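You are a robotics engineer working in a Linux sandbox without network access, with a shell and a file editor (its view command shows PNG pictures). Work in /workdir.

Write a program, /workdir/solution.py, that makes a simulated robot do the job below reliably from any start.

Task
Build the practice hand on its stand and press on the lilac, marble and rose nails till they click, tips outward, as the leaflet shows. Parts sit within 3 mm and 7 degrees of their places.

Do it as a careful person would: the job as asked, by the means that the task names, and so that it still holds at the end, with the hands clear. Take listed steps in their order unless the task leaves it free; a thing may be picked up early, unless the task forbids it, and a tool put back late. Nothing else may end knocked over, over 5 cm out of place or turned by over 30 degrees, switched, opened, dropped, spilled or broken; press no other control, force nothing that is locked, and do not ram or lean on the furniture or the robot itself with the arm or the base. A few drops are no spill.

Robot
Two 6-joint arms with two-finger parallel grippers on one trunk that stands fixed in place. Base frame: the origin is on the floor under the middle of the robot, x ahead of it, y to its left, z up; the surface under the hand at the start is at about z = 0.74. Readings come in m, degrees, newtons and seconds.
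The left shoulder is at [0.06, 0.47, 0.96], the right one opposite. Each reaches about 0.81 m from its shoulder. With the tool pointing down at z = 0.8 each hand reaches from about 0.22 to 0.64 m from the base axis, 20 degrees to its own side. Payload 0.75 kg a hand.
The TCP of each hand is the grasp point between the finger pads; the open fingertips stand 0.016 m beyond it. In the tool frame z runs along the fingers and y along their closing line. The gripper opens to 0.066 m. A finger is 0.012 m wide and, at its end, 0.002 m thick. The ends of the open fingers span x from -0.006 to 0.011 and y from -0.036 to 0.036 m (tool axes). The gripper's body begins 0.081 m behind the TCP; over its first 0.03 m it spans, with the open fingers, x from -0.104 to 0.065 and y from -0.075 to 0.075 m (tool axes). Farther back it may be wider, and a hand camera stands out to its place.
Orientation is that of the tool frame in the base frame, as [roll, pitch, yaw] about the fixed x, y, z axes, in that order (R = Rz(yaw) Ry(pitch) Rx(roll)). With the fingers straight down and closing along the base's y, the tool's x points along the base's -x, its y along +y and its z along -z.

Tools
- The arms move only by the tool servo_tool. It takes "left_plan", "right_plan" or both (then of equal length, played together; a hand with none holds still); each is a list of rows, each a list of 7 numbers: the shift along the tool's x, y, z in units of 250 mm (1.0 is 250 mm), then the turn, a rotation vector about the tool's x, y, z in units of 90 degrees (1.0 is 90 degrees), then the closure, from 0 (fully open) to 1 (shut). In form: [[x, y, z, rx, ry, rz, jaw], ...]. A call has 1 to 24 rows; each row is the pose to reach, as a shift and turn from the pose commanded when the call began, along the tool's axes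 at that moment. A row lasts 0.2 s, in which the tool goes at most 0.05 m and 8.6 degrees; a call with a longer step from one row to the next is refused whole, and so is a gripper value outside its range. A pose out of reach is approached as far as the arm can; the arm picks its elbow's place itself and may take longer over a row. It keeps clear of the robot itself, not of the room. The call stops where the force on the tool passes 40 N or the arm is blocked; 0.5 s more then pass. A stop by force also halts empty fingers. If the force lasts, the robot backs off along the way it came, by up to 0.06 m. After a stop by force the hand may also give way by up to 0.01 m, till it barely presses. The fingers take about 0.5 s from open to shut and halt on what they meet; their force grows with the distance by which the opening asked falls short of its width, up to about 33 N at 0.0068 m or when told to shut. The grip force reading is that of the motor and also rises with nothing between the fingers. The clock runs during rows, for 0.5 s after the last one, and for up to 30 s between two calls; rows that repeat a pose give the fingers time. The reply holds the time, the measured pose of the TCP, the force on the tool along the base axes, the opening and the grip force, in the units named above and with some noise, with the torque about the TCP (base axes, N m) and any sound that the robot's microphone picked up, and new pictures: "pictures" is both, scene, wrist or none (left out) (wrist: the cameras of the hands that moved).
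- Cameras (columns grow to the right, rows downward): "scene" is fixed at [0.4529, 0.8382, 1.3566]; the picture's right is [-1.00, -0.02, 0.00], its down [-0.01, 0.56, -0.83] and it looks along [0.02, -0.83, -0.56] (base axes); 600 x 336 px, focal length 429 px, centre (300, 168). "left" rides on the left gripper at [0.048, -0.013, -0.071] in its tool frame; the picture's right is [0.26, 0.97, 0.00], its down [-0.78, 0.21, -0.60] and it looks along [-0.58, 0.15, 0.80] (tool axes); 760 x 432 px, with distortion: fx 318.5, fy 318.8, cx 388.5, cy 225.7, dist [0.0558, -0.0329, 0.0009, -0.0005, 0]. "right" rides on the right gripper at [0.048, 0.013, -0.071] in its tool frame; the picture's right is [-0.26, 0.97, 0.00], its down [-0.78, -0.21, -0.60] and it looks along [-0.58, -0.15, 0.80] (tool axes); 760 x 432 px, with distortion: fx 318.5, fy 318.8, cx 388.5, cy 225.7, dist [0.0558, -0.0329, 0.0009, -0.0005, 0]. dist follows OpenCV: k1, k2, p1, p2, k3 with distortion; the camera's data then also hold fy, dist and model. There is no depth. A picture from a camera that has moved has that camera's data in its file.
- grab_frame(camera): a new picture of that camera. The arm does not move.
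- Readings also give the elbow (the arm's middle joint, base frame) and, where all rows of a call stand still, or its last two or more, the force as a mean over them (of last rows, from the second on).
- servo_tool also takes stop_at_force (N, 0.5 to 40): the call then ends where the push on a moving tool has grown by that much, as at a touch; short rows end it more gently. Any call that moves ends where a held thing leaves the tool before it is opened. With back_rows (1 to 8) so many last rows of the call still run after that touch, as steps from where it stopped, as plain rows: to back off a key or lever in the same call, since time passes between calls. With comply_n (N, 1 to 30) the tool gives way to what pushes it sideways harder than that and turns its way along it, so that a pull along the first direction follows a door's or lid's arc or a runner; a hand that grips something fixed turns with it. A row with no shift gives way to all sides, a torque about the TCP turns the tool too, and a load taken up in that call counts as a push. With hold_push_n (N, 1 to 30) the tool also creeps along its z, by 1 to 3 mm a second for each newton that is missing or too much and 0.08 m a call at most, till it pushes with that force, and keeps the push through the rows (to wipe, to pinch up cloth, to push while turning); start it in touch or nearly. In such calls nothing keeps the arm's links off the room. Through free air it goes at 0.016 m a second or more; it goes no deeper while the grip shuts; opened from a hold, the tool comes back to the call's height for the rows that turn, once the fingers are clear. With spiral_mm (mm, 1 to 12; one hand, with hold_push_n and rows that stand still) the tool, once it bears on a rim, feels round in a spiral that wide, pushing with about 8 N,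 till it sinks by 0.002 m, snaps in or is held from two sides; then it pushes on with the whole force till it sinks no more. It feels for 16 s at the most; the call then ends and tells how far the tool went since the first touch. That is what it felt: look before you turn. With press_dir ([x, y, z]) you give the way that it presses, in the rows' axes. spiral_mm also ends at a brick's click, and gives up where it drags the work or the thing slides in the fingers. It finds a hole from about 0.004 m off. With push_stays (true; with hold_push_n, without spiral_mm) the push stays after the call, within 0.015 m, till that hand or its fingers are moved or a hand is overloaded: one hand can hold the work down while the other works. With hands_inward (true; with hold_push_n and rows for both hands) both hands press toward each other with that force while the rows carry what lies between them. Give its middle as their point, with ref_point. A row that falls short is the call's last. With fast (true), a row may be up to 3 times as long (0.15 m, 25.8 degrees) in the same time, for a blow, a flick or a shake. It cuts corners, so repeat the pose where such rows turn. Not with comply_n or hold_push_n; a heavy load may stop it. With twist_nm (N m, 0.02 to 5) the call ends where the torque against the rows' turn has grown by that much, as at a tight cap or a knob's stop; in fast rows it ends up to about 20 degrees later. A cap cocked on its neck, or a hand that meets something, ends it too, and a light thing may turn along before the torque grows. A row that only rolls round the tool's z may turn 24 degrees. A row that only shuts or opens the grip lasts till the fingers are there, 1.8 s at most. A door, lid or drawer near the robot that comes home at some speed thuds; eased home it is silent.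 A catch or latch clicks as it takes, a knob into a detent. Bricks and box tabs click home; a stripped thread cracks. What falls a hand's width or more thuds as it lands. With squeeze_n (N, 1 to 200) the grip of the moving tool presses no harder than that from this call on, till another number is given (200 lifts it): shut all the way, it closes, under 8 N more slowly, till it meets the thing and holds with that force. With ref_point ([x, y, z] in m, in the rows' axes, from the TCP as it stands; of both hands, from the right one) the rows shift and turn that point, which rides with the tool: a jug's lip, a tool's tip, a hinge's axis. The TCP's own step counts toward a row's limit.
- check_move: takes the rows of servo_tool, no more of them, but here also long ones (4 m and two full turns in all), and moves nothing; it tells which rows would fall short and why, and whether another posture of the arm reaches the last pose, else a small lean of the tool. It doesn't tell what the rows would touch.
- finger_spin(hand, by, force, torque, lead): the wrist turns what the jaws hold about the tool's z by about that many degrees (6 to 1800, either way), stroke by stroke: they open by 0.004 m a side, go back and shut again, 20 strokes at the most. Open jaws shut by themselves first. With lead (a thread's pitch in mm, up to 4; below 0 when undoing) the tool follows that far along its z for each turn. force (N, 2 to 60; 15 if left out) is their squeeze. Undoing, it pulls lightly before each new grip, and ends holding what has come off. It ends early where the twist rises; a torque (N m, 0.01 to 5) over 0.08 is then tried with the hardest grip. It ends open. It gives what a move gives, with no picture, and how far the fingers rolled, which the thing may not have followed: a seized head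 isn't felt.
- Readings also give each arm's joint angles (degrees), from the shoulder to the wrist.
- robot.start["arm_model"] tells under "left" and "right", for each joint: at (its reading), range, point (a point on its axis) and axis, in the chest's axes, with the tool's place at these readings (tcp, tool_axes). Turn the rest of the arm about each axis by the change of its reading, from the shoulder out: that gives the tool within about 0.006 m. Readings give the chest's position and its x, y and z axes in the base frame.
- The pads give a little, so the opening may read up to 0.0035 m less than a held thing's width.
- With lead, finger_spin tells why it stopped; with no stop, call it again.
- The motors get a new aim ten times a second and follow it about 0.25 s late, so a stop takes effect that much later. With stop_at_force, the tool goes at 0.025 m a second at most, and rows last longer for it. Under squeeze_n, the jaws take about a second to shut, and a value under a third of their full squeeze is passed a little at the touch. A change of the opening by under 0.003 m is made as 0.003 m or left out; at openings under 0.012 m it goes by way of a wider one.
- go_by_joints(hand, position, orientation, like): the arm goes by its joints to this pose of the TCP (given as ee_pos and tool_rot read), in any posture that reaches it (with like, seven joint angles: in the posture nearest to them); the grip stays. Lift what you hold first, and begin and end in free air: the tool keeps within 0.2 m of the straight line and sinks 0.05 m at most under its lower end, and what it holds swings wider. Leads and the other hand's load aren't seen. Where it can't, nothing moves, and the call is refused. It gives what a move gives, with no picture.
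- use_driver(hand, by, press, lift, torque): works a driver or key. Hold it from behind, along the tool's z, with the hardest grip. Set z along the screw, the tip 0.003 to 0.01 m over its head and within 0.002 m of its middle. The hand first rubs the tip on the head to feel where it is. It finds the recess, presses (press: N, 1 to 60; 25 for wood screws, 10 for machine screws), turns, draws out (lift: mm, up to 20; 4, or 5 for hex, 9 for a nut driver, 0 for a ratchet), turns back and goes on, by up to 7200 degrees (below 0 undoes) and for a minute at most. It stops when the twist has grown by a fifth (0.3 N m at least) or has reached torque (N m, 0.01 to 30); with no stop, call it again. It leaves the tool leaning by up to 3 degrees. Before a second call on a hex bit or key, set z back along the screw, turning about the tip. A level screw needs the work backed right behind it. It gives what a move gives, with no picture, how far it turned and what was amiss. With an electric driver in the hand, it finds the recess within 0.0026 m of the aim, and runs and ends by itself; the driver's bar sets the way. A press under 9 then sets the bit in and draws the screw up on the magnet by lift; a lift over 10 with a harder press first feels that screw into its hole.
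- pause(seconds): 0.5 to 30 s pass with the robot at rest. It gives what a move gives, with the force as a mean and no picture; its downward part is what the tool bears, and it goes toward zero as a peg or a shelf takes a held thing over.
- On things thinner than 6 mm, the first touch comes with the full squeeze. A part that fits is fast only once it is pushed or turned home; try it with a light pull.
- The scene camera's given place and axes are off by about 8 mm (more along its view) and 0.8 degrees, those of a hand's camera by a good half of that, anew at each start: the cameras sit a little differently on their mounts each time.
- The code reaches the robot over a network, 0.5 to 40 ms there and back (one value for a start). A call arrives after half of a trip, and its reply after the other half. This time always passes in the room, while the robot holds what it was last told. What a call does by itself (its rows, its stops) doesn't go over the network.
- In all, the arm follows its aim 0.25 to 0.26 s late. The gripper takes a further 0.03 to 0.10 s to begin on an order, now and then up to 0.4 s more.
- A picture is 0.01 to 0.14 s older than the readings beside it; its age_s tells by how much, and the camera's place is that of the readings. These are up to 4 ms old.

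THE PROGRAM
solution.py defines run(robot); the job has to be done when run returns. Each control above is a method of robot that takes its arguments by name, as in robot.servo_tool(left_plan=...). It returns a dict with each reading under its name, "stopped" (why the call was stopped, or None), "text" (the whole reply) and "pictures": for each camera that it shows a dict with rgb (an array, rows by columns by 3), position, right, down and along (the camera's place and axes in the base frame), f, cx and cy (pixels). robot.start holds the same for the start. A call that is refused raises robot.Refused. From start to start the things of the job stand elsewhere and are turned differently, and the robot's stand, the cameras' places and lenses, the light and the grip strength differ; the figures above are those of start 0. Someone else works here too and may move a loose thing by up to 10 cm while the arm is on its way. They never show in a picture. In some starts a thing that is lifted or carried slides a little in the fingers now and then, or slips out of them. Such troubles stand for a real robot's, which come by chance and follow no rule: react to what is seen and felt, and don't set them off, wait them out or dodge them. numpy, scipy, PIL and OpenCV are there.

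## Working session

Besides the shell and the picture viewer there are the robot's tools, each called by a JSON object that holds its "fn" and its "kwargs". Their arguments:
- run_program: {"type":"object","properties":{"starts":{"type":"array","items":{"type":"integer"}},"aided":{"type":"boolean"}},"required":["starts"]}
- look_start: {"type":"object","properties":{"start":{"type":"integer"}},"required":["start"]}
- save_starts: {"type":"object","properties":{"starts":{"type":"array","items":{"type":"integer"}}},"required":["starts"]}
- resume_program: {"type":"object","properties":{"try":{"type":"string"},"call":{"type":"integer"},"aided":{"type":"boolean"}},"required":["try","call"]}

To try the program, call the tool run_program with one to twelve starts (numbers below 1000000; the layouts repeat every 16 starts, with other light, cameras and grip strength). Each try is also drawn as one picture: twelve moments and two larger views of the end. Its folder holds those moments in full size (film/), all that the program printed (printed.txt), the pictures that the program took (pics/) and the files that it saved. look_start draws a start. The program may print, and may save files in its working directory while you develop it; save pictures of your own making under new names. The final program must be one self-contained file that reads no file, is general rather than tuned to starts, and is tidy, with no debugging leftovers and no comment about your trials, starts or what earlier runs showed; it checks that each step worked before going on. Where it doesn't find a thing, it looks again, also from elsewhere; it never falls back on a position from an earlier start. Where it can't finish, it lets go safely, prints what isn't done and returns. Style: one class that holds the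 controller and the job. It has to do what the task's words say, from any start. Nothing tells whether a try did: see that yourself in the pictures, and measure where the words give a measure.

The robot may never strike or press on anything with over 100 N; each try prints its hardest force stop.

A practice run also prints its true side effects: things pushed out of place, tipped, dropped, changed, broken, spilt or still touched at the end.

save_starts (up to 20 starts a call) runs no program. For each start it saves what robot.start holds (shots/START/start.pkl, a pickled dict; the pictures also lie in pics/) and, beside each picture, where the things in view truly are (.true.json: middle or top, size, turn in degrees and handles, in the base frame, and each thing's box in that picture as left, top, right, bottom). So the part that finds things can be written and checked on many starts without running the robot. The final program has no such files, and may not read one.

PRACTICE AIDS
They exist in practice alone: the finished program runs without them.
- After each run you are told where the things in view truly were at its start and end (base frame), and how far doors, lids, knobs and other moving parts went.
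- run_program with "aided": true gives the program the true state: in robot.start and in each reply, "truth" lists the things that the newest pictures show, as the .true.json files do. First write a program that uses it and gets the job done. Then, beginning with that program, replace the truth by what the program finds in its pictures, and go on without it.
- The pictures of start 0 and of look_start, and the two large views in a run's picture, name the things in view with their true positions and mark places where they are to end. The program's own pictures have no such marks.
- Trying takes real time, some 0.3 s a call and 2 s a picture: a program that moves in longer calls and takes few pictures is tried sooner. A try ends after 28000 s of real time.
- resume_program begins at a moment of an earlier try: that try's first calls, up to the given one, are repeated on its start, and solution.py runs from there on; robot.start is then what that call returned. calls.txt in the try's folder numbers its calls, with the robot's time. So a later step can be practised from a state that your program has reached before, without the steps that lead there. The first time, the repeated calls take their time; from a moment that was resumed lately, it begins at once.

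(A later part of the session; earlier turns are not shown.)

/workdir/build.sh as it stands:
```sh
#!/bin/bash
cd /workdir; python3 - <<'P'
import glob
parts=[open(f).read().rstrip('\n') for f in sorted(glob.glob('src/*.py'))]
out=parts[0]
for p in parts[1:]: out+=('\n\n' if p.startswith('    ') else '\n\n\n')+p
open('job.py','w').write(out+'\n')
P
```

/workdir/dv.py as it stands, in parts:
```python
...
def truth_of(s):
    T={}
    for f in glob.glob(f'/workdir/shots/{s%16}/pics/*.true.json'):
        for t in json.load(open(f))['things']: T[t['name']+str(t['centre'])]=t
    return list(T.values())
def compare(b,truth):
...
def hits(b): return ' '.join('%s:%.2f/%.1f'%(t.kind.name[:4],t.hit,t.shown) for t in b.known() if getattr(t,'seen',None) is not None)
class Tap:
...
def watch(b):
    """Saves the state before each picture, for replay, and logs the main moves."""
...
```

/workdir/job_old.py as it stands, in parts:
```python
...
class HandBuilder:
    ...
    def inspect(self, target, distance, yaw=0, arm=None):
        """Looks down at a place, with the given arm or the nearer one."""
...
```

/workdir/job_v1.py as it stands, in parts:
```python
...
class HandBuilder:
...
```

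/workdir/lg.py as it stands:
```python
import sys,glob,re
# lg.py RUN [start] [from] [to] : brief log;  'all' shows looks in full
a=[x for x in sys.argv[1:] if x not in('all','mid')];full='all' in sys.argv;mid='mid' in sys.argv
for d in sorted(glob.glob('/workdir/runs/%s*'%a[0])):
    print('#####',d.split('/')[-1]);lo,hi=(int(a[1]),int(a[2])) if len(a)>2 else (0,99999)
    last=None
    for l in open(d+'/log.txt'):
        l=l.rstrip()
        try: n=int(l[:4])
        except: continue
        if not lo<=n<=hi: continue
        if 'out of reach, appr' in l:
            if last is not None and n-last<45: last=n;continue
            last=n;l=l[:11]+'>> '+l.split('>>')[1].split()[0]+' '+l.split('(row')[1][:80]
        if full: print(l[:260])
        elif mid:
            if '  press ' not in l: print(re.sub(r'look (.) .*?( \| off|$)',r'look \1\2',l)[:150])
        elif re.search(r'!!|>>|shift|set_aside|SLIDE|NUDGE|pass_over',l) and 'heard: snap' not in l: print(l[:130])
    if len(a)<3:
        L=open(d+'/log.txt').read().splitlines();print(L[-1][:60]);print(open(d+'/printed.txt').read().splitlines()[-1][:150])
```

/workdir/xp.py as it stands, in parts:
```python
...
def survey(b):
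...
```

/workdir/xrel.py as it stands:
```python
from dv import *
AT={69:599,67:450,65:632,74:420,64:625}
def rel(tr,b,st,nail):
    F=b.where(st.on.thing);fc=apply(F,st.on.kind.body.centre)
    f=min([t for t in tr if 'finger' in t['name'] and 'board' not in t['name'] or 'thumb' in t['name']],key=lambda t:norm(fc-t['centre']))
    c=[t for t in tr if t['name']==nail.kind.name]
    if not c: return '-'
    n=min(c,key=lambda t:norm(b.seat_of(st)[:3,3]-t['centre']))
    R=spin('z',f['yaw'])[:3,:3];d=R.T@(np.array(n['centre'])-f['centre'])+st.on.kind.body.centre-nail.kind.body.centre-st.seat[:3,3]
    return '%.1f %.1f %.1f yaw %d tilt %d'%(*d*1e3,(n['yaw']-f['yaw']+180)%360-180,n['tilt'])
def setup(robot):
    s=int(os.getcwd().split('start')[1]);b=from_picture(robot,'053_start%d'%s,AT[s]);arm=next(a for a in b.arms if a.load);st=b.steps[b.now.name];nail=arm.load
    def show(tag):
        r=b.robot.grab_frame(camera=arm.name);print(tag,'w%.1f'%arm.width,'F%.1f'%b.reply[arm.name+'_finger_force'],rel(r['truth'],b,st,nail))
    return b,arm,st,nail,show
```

{"fn": "run_program", "kwargs": {"starts": [115,116,117,119,124,125,126,127,128,129,130,131], "aided": true}}

```text
start 115: the program ran to its end; ended at 2108 s after 1015 calls; force stops 0; side effects: none; picture: runs/083_start115/film.png
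truly, at the start (base frame, m): hand stand middle [0.476, 0.068, 0.759], turned -87.0 degrees; purple cradle bar middle [0.286, 0.204, 0.754], turned 105.0 degrees; practice palm middle [0.493, 0.277, 0.758], turned -16.0 degrees; long practice finger middle [0.432, -0.09, 0.754], turned -90.0 degrees; practice thumb middle [0.446, -0.13, 0.755], turned -90.0 degrees; medium practice finger middle [0.437, -0.17, 0.754], turned -90.0 degrees; short practice finger middle [0.449, -0.211, 0.754], turned 77.0 degrees; medium practice finger middle [0.433, -0.299, 0.749], turned -53.0 degrees; finger board middle [0.395, -0.17, 0.749], turned -90.0 degrees; palm board middle [0.41, 0.275, 0.743], turned -90.0 degrees; leaflet middle [0.708, 0.04, 0.873], turned -91.0 degrees
truly, at the end (base frame, m): hand stand middle [0.48, 0.067, 0.759], turned -87.0 degrees; purple cradle bar middle [0.414, 0.073, 0.76], turned -87.0 degrees; practice palm middle [0.508, 0.073, 0.776], turned -87.0 degrees; long practice finger middle [0.411, 0.058, 0.775], turned -79.0 degrees; practice thumb middle [0.481, 0.015, 0.775], turned -34.0 degrees; medium practice finger middle [0.424, 0.032, 0.775], turned -65.0 degrees; short practice finger middle [0.427, 0.113, 0.775], turned -107.0 degrees; medium practice finger middle [0.414, 0.087, 0.775], turned -92.0 degrees; marble nail middle [0.365, 0.049, 0.78], turned -82.0 degrees; lilac nail middle [0.386, 0.015, 0.78], turned -67.0 degrees; rose nail middle [0.463, -0.012, 0.78], turned -32.0 degrees; marble nail middle [0.372, 0.088, 0.78], turned -92.0 degrees; lilac nail middle [0.395, 0.123, 0.781], turned -106.0 degrees; palm board middle [0.41, 0.275, 0.743], turned -90.0 degrees; finger board middle [0.395, -0.17, 0.749],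 turned -90.0 degrees
index finger: the medium finger is not where it was
index finger: the medium finger is not where it was
The hand is built and all five nails have clicked.

start 116: the program ran to its end; ended at 1776 s after 870 calls; force stops 0; side effects: none; picture: runs/083_start116/film.png
truly, at the start (base frame, m): hand stand middle [0.533, 0.052, 0.759], turned -87.0 degrees; purple cradle bar middle [0.383, 0.266, 0.754], turned 125.0 degrees; practice palm middle [0.591, 0.284, 0.758], turned 144.0 degrees; long practice finger middle [0.501, -0.07, 0.754], turned -90.0 degrees; practice thumb middle [0.546, -0.13, 0.755], turned -90.0 degrees; medium practice finger middle [0.627, -0.169, 0.749], turned 83.0 degrees; short practice finger middle [0.545, -0.21, 0.754], turned -90.0 degrees; medium practice finger middle [0.54, -0.301, 0.748], turned -118.0 degrees; marble nail middle [0.422, -0.09, 0.76], turned -90.0 degrees; lilac nail middle [0.422, -0.13, 0.76], turned -90.0 degrees; rose nail middle [0.422, -0.17, 0.76], turned -90.0 degrees; marble nail middle [0.422, -0.21, 0.76], turned -90.0 degrees; lilac nail middle [0.422, -0.25, 0.76], turned -90.0 degrees; finger board middle [0.495, -0.17, 0.749], turned -90.0 degrees; palm board middle [0.511, 0.281, 0.743], turned -87.0 degrees
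truly, at the end (base frame, m): hand stand middle [0.5, 0.098, 0.759], turned -88.0 degrees; purple cradle bar middle [0.433, 0.105, 0.76], turned -88.0 degrees; practice palm middle [0.527, 0.103, 0.776], turned -87.0 degrees; long practice finger middle [0.43, 0.09, 0.775], turned -81.0 degrees; practice thumb middle [0.498, 0.044, 0.775], turned -36.0 degrees; medium practice finger middle [0.434, 0.119, 0.775], turned -94.0 degrees; short practice finger middle [0.446, 0.144, 0.775], turned -109.0 degrees; medium practice finger middle [0.443, 0.064, 0.775], turned -66.0 degrees; marble nail middle [0.384, 0.083, 0.78], turned -82.0 degrees; lilac nail middle [0.405, 0.047, 0.78], turned -68.0 degrees; rose nail middle [0.479, 0.018, 0.78], turned -35.0 degrees; marble nail middle [0.392, 0.122, 0.78], turned -93.0 degrees; lilac nail middle [0.414, 0.155, 0.781], turned -108.0 degrees; palm board middle [0.511, 0.281, 0.743], turned -87.0 degrees; finger board middle [0.495, -0.17, 0.749], turned -90.0 degrees
The hand is built and all five nails have clicked.

start 117: the program ran to its end; ended at 1744 s after 868 calls; force stops 0; side effects: none; picture: runs/083_start117/film.png
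truly, at the start (base frame, m): hand stand middle [0.472, 0.053, 0.759], turned -84.0 degrees; purple cradle bar middle [0.317, 0.277, 0.756], turned -96.0 degrees; practice palm middle [0.453, 0.287, 0.758], turned 58.0 degrees; long practice finger middle [0.398, -0.089, 0.754], turned -88.0 degrees; practice thumb middle [0.532, -0.146, 0.749], turned 133.0 degrees; medium practice finger middle [0.437, -0.17, 0.754], turned -90.0 degrees; short practice finger middle [0.445, -0.21, 0.754], turned -90.0 degrees; medium practice finger middle [0.396, -0.266, 0.754], turned -113.0 degrees; marble nail middle [0.322, -0.09, 0.76], turned -90.0 degrees; lilac nail middle [0.322, -0.13, 0.76], turned -90.0 degrees; rose nail middle [0.322, -0.17, 0.76], turned -90.0 degrees; marble nail middle [0.322, -0.21, 0.76], turned -90.0 degrees; lilac nail middle [0.322, -0.25, 0.76], turned -90.0 degrees; finger board middle [0.395, -0.17, 0.749], turned -90.0 degrees; palm board middle [0.394, 0.268, 0.743], turned -96.0 degrees; leaflet middle [0.748, 0.085, 0.873], turned -105.0 degrees
truly, at the end (base frame, m): hand stand middle [0.475, 0.058, 0.759], turned -83.0 degrees; purple cradle bar middle [0.408, 0.06, 0.76], turned -82.0 degrees; practice palm middle [0.502, 0.066, 0.776], turned -82.0 degrees; long practice finger middle [0.405, 0.044, 0.775], turned -76.0 degrees; practice thumb middle [0.479, 0.006, 0.775], turned -32.0 degrees; medium practice finger middle [0.408, 0.073, 0.775], turned -89.0 degrees; short practice finger middle [0.419, 0.099, 0.775], turned -104.0 degrees; medium practice finger middle [0.42, 0.019, 0.775], turned -63.0 degrees; marble nail middle [0.359, 0.033, 0.78], turned -78.0 degrees; lilac nail middle [0.383, 0.001, 0.78],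 turned -64.0 degrees; rose nail middle [0.461, -0.022, 0.78], turned -32.0 degrees; marble nail middle [0.366, 0.072, 0.78], turned -91.0 degrees; lilac nail middle [0.386, 0.107, 0.781], turned -105.0 degrees; palm board middle [0.394, 0.268, 0.743], turned -96.0 degrees; finger board middle [0.395, -0.17, 0.749], turned -90.0 degrees
thumb: out of reach
ring nail: the right hand does not get to its place
The hand is built and all five nails have clicked.

start 119: the program ran to its end; ended at 1621 s after 676 calls; force stops 0; side effects: none; picture: runs/083_start119/film.png
truly, at the start (base frame, m): hand stand middle [0.456, 0.076, 0.759], turned -84.0 degrees; purple cradle bar middle [0.347, 0.28, 0.756], turned -87.0 degrees; practice palm middle [0.491, 0.284, 0.758], turned -37.0 degrees; long practice finger middle [0.364, -0.12, 0.754], turned 173.0 degrees; practice thumb middle [0.499, -0.067, 0.754], turned 107.0 degrees; medium practice finger middle [0.437, -0.17, 0.754], turned -90.0 degrees; short practice finger middle [0.445, -0.21, 0.754], turned -90.0 degrees; medium practice finger middle [0.434, -0.31, 0.75], turned -162.0 degrees; marble nail middle [0.322, -0.09, 0.76], turned -90.0 degrees; lilac nail middle [0.322, -0.13, 0.76], turned -90.0 degrees; rose nail middle [0.322, -0.17, 0.76], turned -90.0 degrees; marble nail middle [0.322, -0.21, 0.76], turned -90.0 degrees; lilac nail middle [0.322, -0.25, 0.76], turned -90.0 degrees; finger board middle [0.395, -0.17, 0.749], turned -90.0 degrees; palm board middle [0.425, 0.283, 0.743], turned -87.0 degrees; leaflet middle [0.748, 0.167, 0.873], turned -80.0 degrees
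truly, at the end (base frame, m): hand stand middle [0.46, 0.081, 0.759], turned -83.0 degrees; purple cradle bar middle [0.392, 0.082, 0.76], turned -82.0 degrees; practice palm middle [0.486, 0.089, 0.776], turned -83.0 degrees; long practice finger middle [0.39, 0.068, 0.775], turned -77.0 degrees; practice thumb middle [0.464, 0.029, 0.775], turned -30.0 degrees; medium practice finger middle [0.392, 0.097, 0.775], turned -90.0 degrees; short practice finger middle [0.403, 0.123, 0.775], turned -104.0 degrees; medium practice finger middle [0.405, 0.043, 0.775], turned -62.0 degrees; marble nail middle [0.322, -0.09, 0.76], turned -90.0 degrees; lilac nail middle [0.322, -0.13, 0.76], turned -90.0 degrees; rose nail middle [0.322, -0.17, 0.76], turned -90.0 degrees; marble nail middle [0.344, 0.057, 0.78], turned -76.0 degrees; lilac nail middle [0.322, -0.25, 0.76], turned -90.0 degrees; palm board middle [0.425, 0.283, 0.743], turned -87.0 degrees; finger board middle [0.395, -0.17, 0.749], turned -90.0 degrees
palm: the palm is not where it was
thumb: out of reach
thumb: the thumb cannot be fitted as it lies in the jaws
no marble nail is to be seen
Not done: ring nail, index nail, little nail, thumb nail

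start 124: the program ran to its end; ended at 2714 s after 1284 calls; force stops 1, the hardest at 42 N; side effects: none; picture: runs/083_start124/film.png
truly, at the start (base frame, m): hand stand middle [0.522, 0.018, 0.759], turned 86.0 degrees; purple cradle bar middle [0.352, 0.161, 0.756], turned 8.0 degrees; practice palm middle [0.508, 0.237, 0.758], turned -86.0 degrees; long practice finger middle [0.411, -0.179, 0.754], turned -1.0 degrees; practice thumb middle [0.541, -0.145, 0.755], turned -123.0 degrees; medium practice finger middle [0.487, -0.22, 0.754], turned -90.0 degrees; short practice finger middle [0.495, -0.26, 0.754], turned -90.0 degrees; medium practice finger middle [0.442, -0.357, 0.748], turned 71.0 degrees; marble nail middle [0.372, -0.14, 0.76], turned -90.0 degrees; lilac nail middle [0.372, -0.18, 0.76], turned -90.0 degrees; rose nail middle [0.372, -0.22, 0.76], turned -90.0 degrees; marble nail middle [0.372, -0.26, 0.76], turned -90.0 degrees; lilac nail middle [0.372, -0.3, 0.76], turned -90.0 degrees; palm board middle [0.441, 0.219, 0.743], turned -87.0 degrees; finger board middle [0.445, -0.22, 0.749], turned -90.0 degrees
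truly, at the end (base frame, m): hand stand middle [0.441, 0.112, 0.759], turned 82.0 degrees; purple cradle bar middle [0.506, 0.092, 0.76], turned 82.0 degrees; practice palm middle [0.413, 0.111, 0.776], turned 83.0 degrees; long practice finger middle [0.511, 0.108, 0.775], turned 90.0 degrees; practice thumb middle [0.45, 0.163, 0.775], turned 134.0 degrees; medium practice finger middle [0.503, 0.136, 0.775], turned 104.0 degrees; short practice finger middle [0.486, 0.056, 0.775], turned 61.0 degrees; medium practice finger middle [0.502, 0.08, 0.775], turned 76.0 degrees; marble nail middle [0.558, 0.108, 0.78], turned 87.0 degrees; lilac nail middle [0.544, 0.146, 0.78], turned 105.0 degrees; rose nail middle [0.473, 0.186, 0.78], turned 134.0 degrees; marble nail middle [0.543, 0.07, 0.78], turned 79.0 degrees; lilac nail middle [0.515, 0.04, 0.781], turned 59.0 degrees; palm board middle [0.443, 0.284, 0.743], turned -98.0 degrees; finger board middle [0.445, -0.22, 0.749], turned -90.0 degrees
cradle bar: the cradle bar is not where it was
cradle bar: the cradle bar is not where it was
cradle bar: the cradle bar slipped out
little nail: the right hand was stopped
The hand is built and all five nails have clicked.

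start 125: the program ran to its end; ended at 1639 s after 802 calls; force stops 0; side effects: none; picture: runs/083_start125/film.png
truly, at the start (base frame, m): hand stand middle [0.488, 0.0, 0.759], turned -94.0 degrees; purple cradle bar middle [0.349, 0.245, 0.756], turned -165.0 degrees; practice palm middle [0.516, 0.219, 0.758], turned 4.0 degrees; long practice finger middle [0.482, -0.14, 0.754], turned -90.0 degrees; practice thumb middle [0.496, -0.18, 0.755], turned -90.0 degrees; medium practice finger middle [0.444, -0.234, 0.754], turned -118.0 degrees; short practice finger middle [0.581, -0.29, 0.748], turned 37.0 degrees; medium practice finger middle [0.467, -0.316, 0.754], turned -96.0 degrees; marble nail middle [0.372, -0.14, 0.76], turned -90.0 degrees; lilac nail middle [0.372, -0.18, 0.76], turned -90.0 degrees; rose nail middle [0.372, -0.22, 0.76], turned -90.0 degrees; marble nail middle [0.372, -0.26, 0.76], turned -90.0 degrees; lilac nail middle [0.372, -0.3, 0.76], turned -90.0 degrees; finger board middle [0.445, -0.22, 0.749], turned -90.0 degrees; palm board middle [0.465, 0.251, 0.743], turned -88.0 degrees
truly, at the end (base frame, m): hand stand middle [0.458, 0.037, 0.759], turned -96.0 degrees; purple cradle bar middle [0.393, 0.054, 0.76], turned -96.0 degrees; practice palm middle [0.485, 0.038, 0.776], turned -96.0 degrees; long practice finger middle [0.387, 0.041, 0.775], turned -90.0 degrees; practice thumb middle [0.449, -0.014, 0.775], turned -45.0 degrees; medium practice finger middle [0.396, 0.012, 0.775], turned -75.0 degrees; short practice finger middle [0.413, 0.091, 0.775], turned -117.0 degrees; medium practice finger middle [0.395, 0.068, 0.775], turned -103.0 degrees; marble nail middle [0.34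, 0.041, 0.78], turned -90.0 degrees; lilac nail middle [0.356, 0.0, 0.78], turned -76.0 degrees; rose nail middle [0.426, -0.037, 0.78], turned -43.0 degrees; marble nail middle [0.354, 0.077, 0.78], turned -101.0 degrees; lilac nail middle [0.383, 0.106, 0.781], turned -114.0 degrees; palm board middle [0.465, 0.251, 0.743], turned -88.0 degrees; finger board middle [0.445, -0.22, 0.749], turned -90.0 degrees
The hand is built and all five nails have clicked.

start 126: the program ran to its end; ended at 1696 s after 880 calls; force stops 0; side effects: none; picture: runs/083_start126/film.png
truly, at the start (base frame, m): hand stand middle [0.509, 0.003, 0.759], turned -85.0 degrees; purple cradle bar middle [0.326, 0.15, 0.755], turned 72.0 degrees; practice palm middle [0.484, 0.202, 0.758], turned -149.0 degrees; long practice finger middle [0.482, -0.14, 0.754], turned -90.0 degrees; practice thumb middle [0.447, -0.2, 0.755], turned -126.0 degrees; medium practice finger middle [0.58, -0.19, 0.748], turned 178.0 degrees; short practice finger middle [0.495, -0.26, 0.754], turned -90.0 degrees; medium practice finger middle [0.487, -0.3, 0.754], turned -90.0 degrees; marble nail middle [0.372, -0.14, 0.76], turned -90.0 degrees; lilac nail middle [0.372, -0.18, 0.76], turned -90.0 degrees; rose nail middle [0.372, -0.22, 0.76], turned -90.0 degrees; marble nail middle [0.372, -0.26, 0.76], turned -90.0 degrees; lilac nail middle [0.372, -0.3, 0.76], turned -90.0 degrees; finger board middle [0.445, -0.22, 0.749], turned -90.0 degrees; palm board middle [0.438, 0.224, 0.743], turned -105.0 degrees
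truly, at the end (base frame, m): hand stand middle [0.472, 0.011, 0.759], turned -84.0 degrees; purple cradle bar middle [0.405, 0.014, 0.76], turned -84.0 degrees; practice palm middle [0.499, 0.018, 0.776], turned -84.0 degrees; long practice finger middle [0.402, -0.002, 0.775], turned -76.0 degrees; practice thumb middle [0.475, -0.041, 0.775], turned -33.0 degrees; medium practice finger middle [0.405, 0.028, 0.775], turned -90.0 degrees; short practice finger middle [0.417, 0.054, 0.775], turned -105.0 degrees; medium practice finger middle [0.418, -0.026, 0.775], turned -63.0 degrees; marble nail middle [0.357, -0.013, 0.78], turned -80.0 degrees; lilac nail middle [0.38, -0.046, 0.78], turned -64.0 degrees; rose nail middle [0.457, -0.068, 0.78], turned -32.0 degrees; marble nail middle [0.363, 0.028, 0.78], turned -91.0 degrees; lilac nail middle [0.384, 0.063, 0.781], turned -104.0 degrees; palm board middle [0.435, 0.23, 0.743], turned -104.0 degrees; finger board middle [0.445, -0.22, 0.749], turned -90.0 degrees
The hand is built and all five nails have clicked.

start 127: the program ran to its end; ended at 1914 s after 947 calls; force stops 0; side effects: none; picture: runs/083_start127/film.png
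truly, at the start (base frame, m): hand stand middle [0.479, 0.081, 0.759], turned -93.0 degrees; purple cradle bar middle [0.37, 0.303, 0.756], turned -90.0 degrees; practice palm middle [0.482, 0.302, 0.758], turned -90.0 degrees; long practice finger middle [0.482, -0.09, 0.754], turned -90.0 degrees; practice thumb middle [0.496, -0.13, 0.755], turned -90.0 degrees; medium practice finger middle [0.487, -0.17, 0.754], turned -90.0 degrees; short practice finger middle [0.588, -0.223, 0.748], turned -57.0 degrees; medium practice finger middle [0.487, -0.25, 0.754], turned -90.0 degrees; marble nail middle [0.372, -0.09, 0.76], turned -90.0 degrees; lilac nail middle [0.372, -0.13, 0.76], turned -90.0 degrees; rose nail middle [0.372, -0.17, 0.76], turned -90.0 degrees; marble nail middle [0.372, -0.21, 0.76], turned -90.0 degrees; lilac nail middle [0.372, -0.25, 0.76], turned -90.0 degrees; finger board middle [0.445, -0.17, 0.749], turned -90.0 degrees; palm board middle [0.448, 0.302, 0.743], turned -90.0 degrees
truly, at the end (base frame, m): hand stand middle [0.48, 0.081, 0.759], turned -93.0 degrees; purple cradle bar middle [0.415, 0.095, 0.76], turned -93.0 degrees; practice palm middle [0.507, 0.084, 0.776], turned -93.0 degrees; long practice finger middle [0.409, 0.081, 0.775], turned -88.0 degrees; practice thumb middle [0.475, 0.029, 0.775], turned -41.0 degrees; medium practice finger middle [0.416, 0.109, 0.775], turned -101.0 degrees; short practice finger middle [0.432, 0.132, 0.775], turned -114.0 degrees; medium practice finger middle [0.42, 0.053, 0.775], turned -73.0 degrees; marble nail middle [0.375, 0.117, 0.78], turned -100.0 degrees; lilac nail middle [0.38, 0.04, 0.78], turned -74.0 degrees; rose nail middle [0.454, 0.004, 0.78], turned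 -40.0 degrees; marble nail middle [0.363, 0.079, 0.78], turned -89.0 degrees; lilac nail middle [0.401, 0.146, 0.781], turned -115.0 degrees; palm board middle [0.448, 0.302, 0.743], turned -90.0 degrees; finger board middle [0.445, -0.17, 0.749], turned -90.0 degrees
cradle bar: the cradle bar is not where it was
middle finger: the middle finger did not go in
The hand is built and all five nails have clicked.

start 128: the program ran to its end; ended at 1654 s after 816 calls; force stops 0; side effects: none; picture: runs/083_start128/film.png
truly, at the start (base frame, m): hand stand middle [0.452, 0.057, 0.759], turned -85.0 degrees; purple cradle bar middle [0.325, 0.247, 0.756], turned 74.0 degrees; practice palm middle [0.491, 0.302, 0.758], turned -57.0 degrees; long practice finger middle [0.432, -0.09, 0.754], turned -90.0 degrees; practice thumb middle [0.446, -0.13, 0.755], turned -90.0 degrees; medium practice finger middle [0.437, -0.17, 0.754], turned -90.0 degrees; short practice finger middle [0.445, -0.21, 0.754], turned -90.0 degrees; medium practice finger middle [0.402, -0.284, 0.748], turned 91.0 degrees; marble nail middle [0.322, -0.09, 0.76], turned -90.0 degrees; lilac nail middle [0.322, -0.13, 0.76], turned -90.0 degrees; rose nail middle [0.322, -0.17, 0.76], turned -90.0 degrees; marble nail middle [0.322, -0.21, 0.76], turned -90.0 degrees; lilac nail middle [0.322, -0.25, 0.76], turned -90.0 degrees; finger board middle [0.395, -0.17, 0.749], turned -90.0 degrees; palm board middle [0.416, 0.277, 0.743], turned -89.0 degrees
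truly, at the end (base frame, m): hand stand middle [0.453, 0.057, 0.759], turned -84.0 degrees; purple cradle bar middle [0.386, 0.061, 0.76], turned -85.0 degrees; practice palm middle [0.48, 0.064, 0.776], turned -84.0 degrees; long practice finger middle [0.383, 0.046, 0.775], turned -79.0 degrees; practice thumb middle [0.456, 0.005, 0.775], turned -32.0 degrees; medium practice finger middle [0.396, 0.019, 0.775], turned -64.0 degrees; short practice finger middle [0.398, 0.1, 0.775], turned -105.0 degrees; medium practice finger middle [0.385, 0.075, 0.775], turned -93.0 degrees; marble nail middle [0.337, 0.037, 0.78], turned -79.0 degrees; lilac nail middle [0.359, 0.001, 0.78], turned -66.0 degrees; rose nail middle [0.439, -0.023, 0.78], turned -31.0 degrees; marble nail middle [0.343, 0.078, 0.78], turned -91.0 degrees; lilac nail middle [0.365, 0.109, 0.781], turned -110.0 degrees; palm board middle [0.416, 0.277, 0.743], turned -89.0 degrees; finger board middle [0.395, -0.17, 0.749], turned -90.0 degrees
The hand is built and all five nails have clicked.

start 129: the program ran to its end; ended at 1702 s after 844 calls; force stops 0; side effects: none; picture: runs/083_start129/film.png
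truly, at the start (base frame, m): hand stand middle [0.483, 0.049, 0.759], turned -92.0 degrees; purple cradle bar middle [0.336, 0.3, 0.755], turned -45.0 degrees; practice palm middle [0.515, 0.258, 0.758], turned -154.0 degrees; long practice finger middle [0.585, -0.119, 0.748], turned 170.0 degrees; practice thumb middle [0.496, -0.13, 0.755], turned -90.0 degrees; medium practice finger middle [0.487, -0.17, 0.754], turned -90.0 degrees; short practice finger middle [0.495, -0.21, 0.754], turned -90.0 degrees; medium practice finger middle [0.47, -0.302, 0.748], turned 121.0 degrees; marble nail middle [0.372, -0.09, 0.76], turned -90.0 degrees; lilac nail middle [0.372, -0.13, 0.76], turned -90.0 degrees; rose nail middle [0.372, -0.17, 0.76], turned -90.0 degrees; marble nail middle [0.372, -0.21, 0.76], turned -90.0 degrees; lilac nail middle [0.372, -0.25, 0.76], turned -90.0 degrees; finger board middle [0.445, -0.17, 0.749], turned -90.0 degrees; palm board middle [0.46, 0.275, 0.743], turned -90.0 degrees
truly, at the end (base frame, m): hand stand middle [0.458, 0.055, 0.759], turned -91.0 degrees; purple cradle bar middle [0.393, 0.066, 0.76], turned -91.0 degrees; practice palm middle [0.486, 0.059, 0.776], turned -91.0 degrees; long practice finger middle [0.387, 0.051, 0.775], turned -84.0 degrees; practice thumb middle [0.455, 0.003, 0.775], turned -39.0 degrees; medium practice finger middle [0.399, 0.025, 0.775], turned -71.0 degrees; short practice finger middle [0.408, 0.104, 0.775], turned -111.0 degrees; medium practice finger middle [0.394, 0.08, 0.775], turned -98.0 degrees; marble nail middle [0.341, 0.046, 0.78], turned -83.0 degrees; lilac nail middle [0.36, 0.011, 0.78], turned -72.0 degrees; rose nail middle [0.435, -0.022, 0.78], turned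 -40.0 degrees; marble nail middle [0.353, 0.086, 0.78], turned -95.0 degrees; lilac nail middle [0.376, 0.116, 0.781], turned -109.0 degrees; palm board middle [0.46, 0.275, 0.743], turned -90.0 degrees; finger board middle [0.445, -0.17, 0.749], turned -90.0 degrees
The hand is built and all five nails have clicked.

start 130: the program ran to its end; ended at 1932 s after 947 calls; force stops 0; side effects: none; picture: runs/083_start130/film.png
truly, at the start (base frame, m): hand stand middle [0.55, 0.071, 0.759], turned -92.0 degrees; purple cradle bar middle [0.384, 0.28, 0.753], turned -105.0 degrees; practice palm middle [0.539, 0.275, 0.758], turned 76.0 degrees; long practice finger middle [0.517, -0.045, 0.748], turned 148.0 degrees; practice thumb middle [0.546, -0.13, 0.755], turned -90.0 degrees; medium practice finger middle [0.537, -0.17, 0.754], turned -90.0 degrees; short practice finger middle [0.652, -0.221, 0.748], turned 4.0 degrees; medium practice finger middle [0.524, -0.209, 0.754], turned -77.0 degrees; marble nail middle [0.422, -0.09, 0.76], turned -90.0 degrees; lilac nail middle [0.422, -0.13, 0.76], turned -90.0 degrees; rose nail middle [0.422, -0.17, 0.76], turned -90.0 degrees; marble nail middle [0.422, -0.21, 0.76], turned -90.0 degrees; lilac nail middle [0.422, -0.25, 0.76], turned -90.0 degrees; finger board middle [0.495, -0.17, 0.749], turned -90.0 degrees
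truly, at the end (base frame, m): hand stand middle [0.511, 0.096, 0.759], turned -91.0 degrees; purple cradle bar middle [0.446, 0.108, 0.76], turned -91.0 degrees; practice palm middle [0.539, 0.1, 0.776], turned -90.0 degrees; long practice finger middle [0.441, 0.092, 0.775], turned -83.0 degrees; practice thumb middle [0.509, 0.044, 0.775], turned -38.0 degrees; medium practice finger middle [0.453, 0.066, 0.775], turned -71.0 degrees; short practice finger middle [0.461, 0.145, 0.775], turned -111.0 degrees; medium practice finger middle [0.446, 0.121, 0.775], turned -99.0 degrees; marble nail middle [0.395, 0.086, 0.78], turned -84.0 degrees; lilac nail middle [0.413, 0.052, 0.78], turned -73.0 degrees; rose nail middle [0.488, 0.018, 0.78], turned -40.0 degrees; marble nail middle [0.405, 0.128, 0.78], turned -98.0 degrees; lilac nail middle [0.429, 0.157, 0.781], turned -108.0 degrees; palm board middle [0.52, 0.303, 0.743], turned -108.0 degrees; finger board middle [0.495, -0.17, 0.749], turned -90.0 degrees
middle finger: the long finger is not where it was
thumb: the thumb does not sit in its place
The hand is built and all five nails have clicked.

start 131: the program ran to its end; ended at 1811 s after 863 calls; force stops 0; side effects: none; picture: runs/083_start131/film.png
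truly, at the start (base frame, m): hand stand middle [0.476, 0.068, 0.759], turned -87.0 degrees; purple cradle bar middle [0.286, 0.204, 0.754], turned 105.0 degrees; practice palm middle [0.493, 0.277, 0.758], turned -16.0 degrees; long practice finger middle [0.432, -0.09, 0.754], turned -90.0 degrees; practice thumb middle [0.446, -0.13, 0.755], turned -90.0 degrees; medium practice finger middle [0.437, -0.17, 0.754], turned -90.0 degrees; short practice finger middle [0.45, -0.211, 0.754], turned 77.0 degrees; medium practice finger middle [0.433, -0.299, 0.749], turned -53.0 degrees; marble nail middle [0.322, -0.09, 0.76], turned -90.0 degrees; lilac nail middle [0.322, -0.13, 0.76], turned -90.0 degrees; rose nail middle [0.322, -0.17, 0.76], turned -90.0 degrees; marble nail middle [0.322, -0.21, 0.76], turned -90.0 degrees; lilac nail middle [0.322, -0.25, 0.76], turned -90.0 degrees; finger board middle [0.395, -0.17, 0.749], turned -90.0 degrees; palm board middle [0.41, 0.275, 0.743], turned -90.0 degrees
truly, at the end (base frame, m): hand stand middle [0.477, 0.069, 0.759], turned -86.0 degrees; purple cradle bar middle [0.41, 0.075, 0.76], turned -87.0 degrees; practice palm middle [0.504, 0.075, 0.776], turned -86.0 degrees; long practice finger middle [0.406, 0.059, 0.775], turned -79.0 degrees; practice thumb middle [0.479, 0.017, 0.775], turned -33.0 degrees; medium practice finger middle [0.421, 0.033, 0.775], turned -66.0 degrees; short practice finger middle [0.423, 0.114, 0.775], turned -109.0 degrees; medium practice finger middle [0.41, 0.087, 0.775], turned -92.0 degrees; marble nail middle [0.36, 0.05, 0.78], turned -79.0 degrees; lilac nail middle [0.383, 0.017, 0.78], turned -68.0 degrees; rose nail middle [0.461, -0.011, 0.78], turned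 -34.0 degrees; marble nail middle [0.369, 0.089, 0.78], turned -91.0 degrees; lilac nail middle [0.391, 0.125, 0.781], turned -110.0 degrees; palm board middle [0.41, 0.275, 0.743], turned -90.0 degrees; finger board middle [0.395, -0.17, 0.749], turned -90.0 degrees
middle finger: the long finger is not where it was
The hand is built and all five nails have clicked.
```

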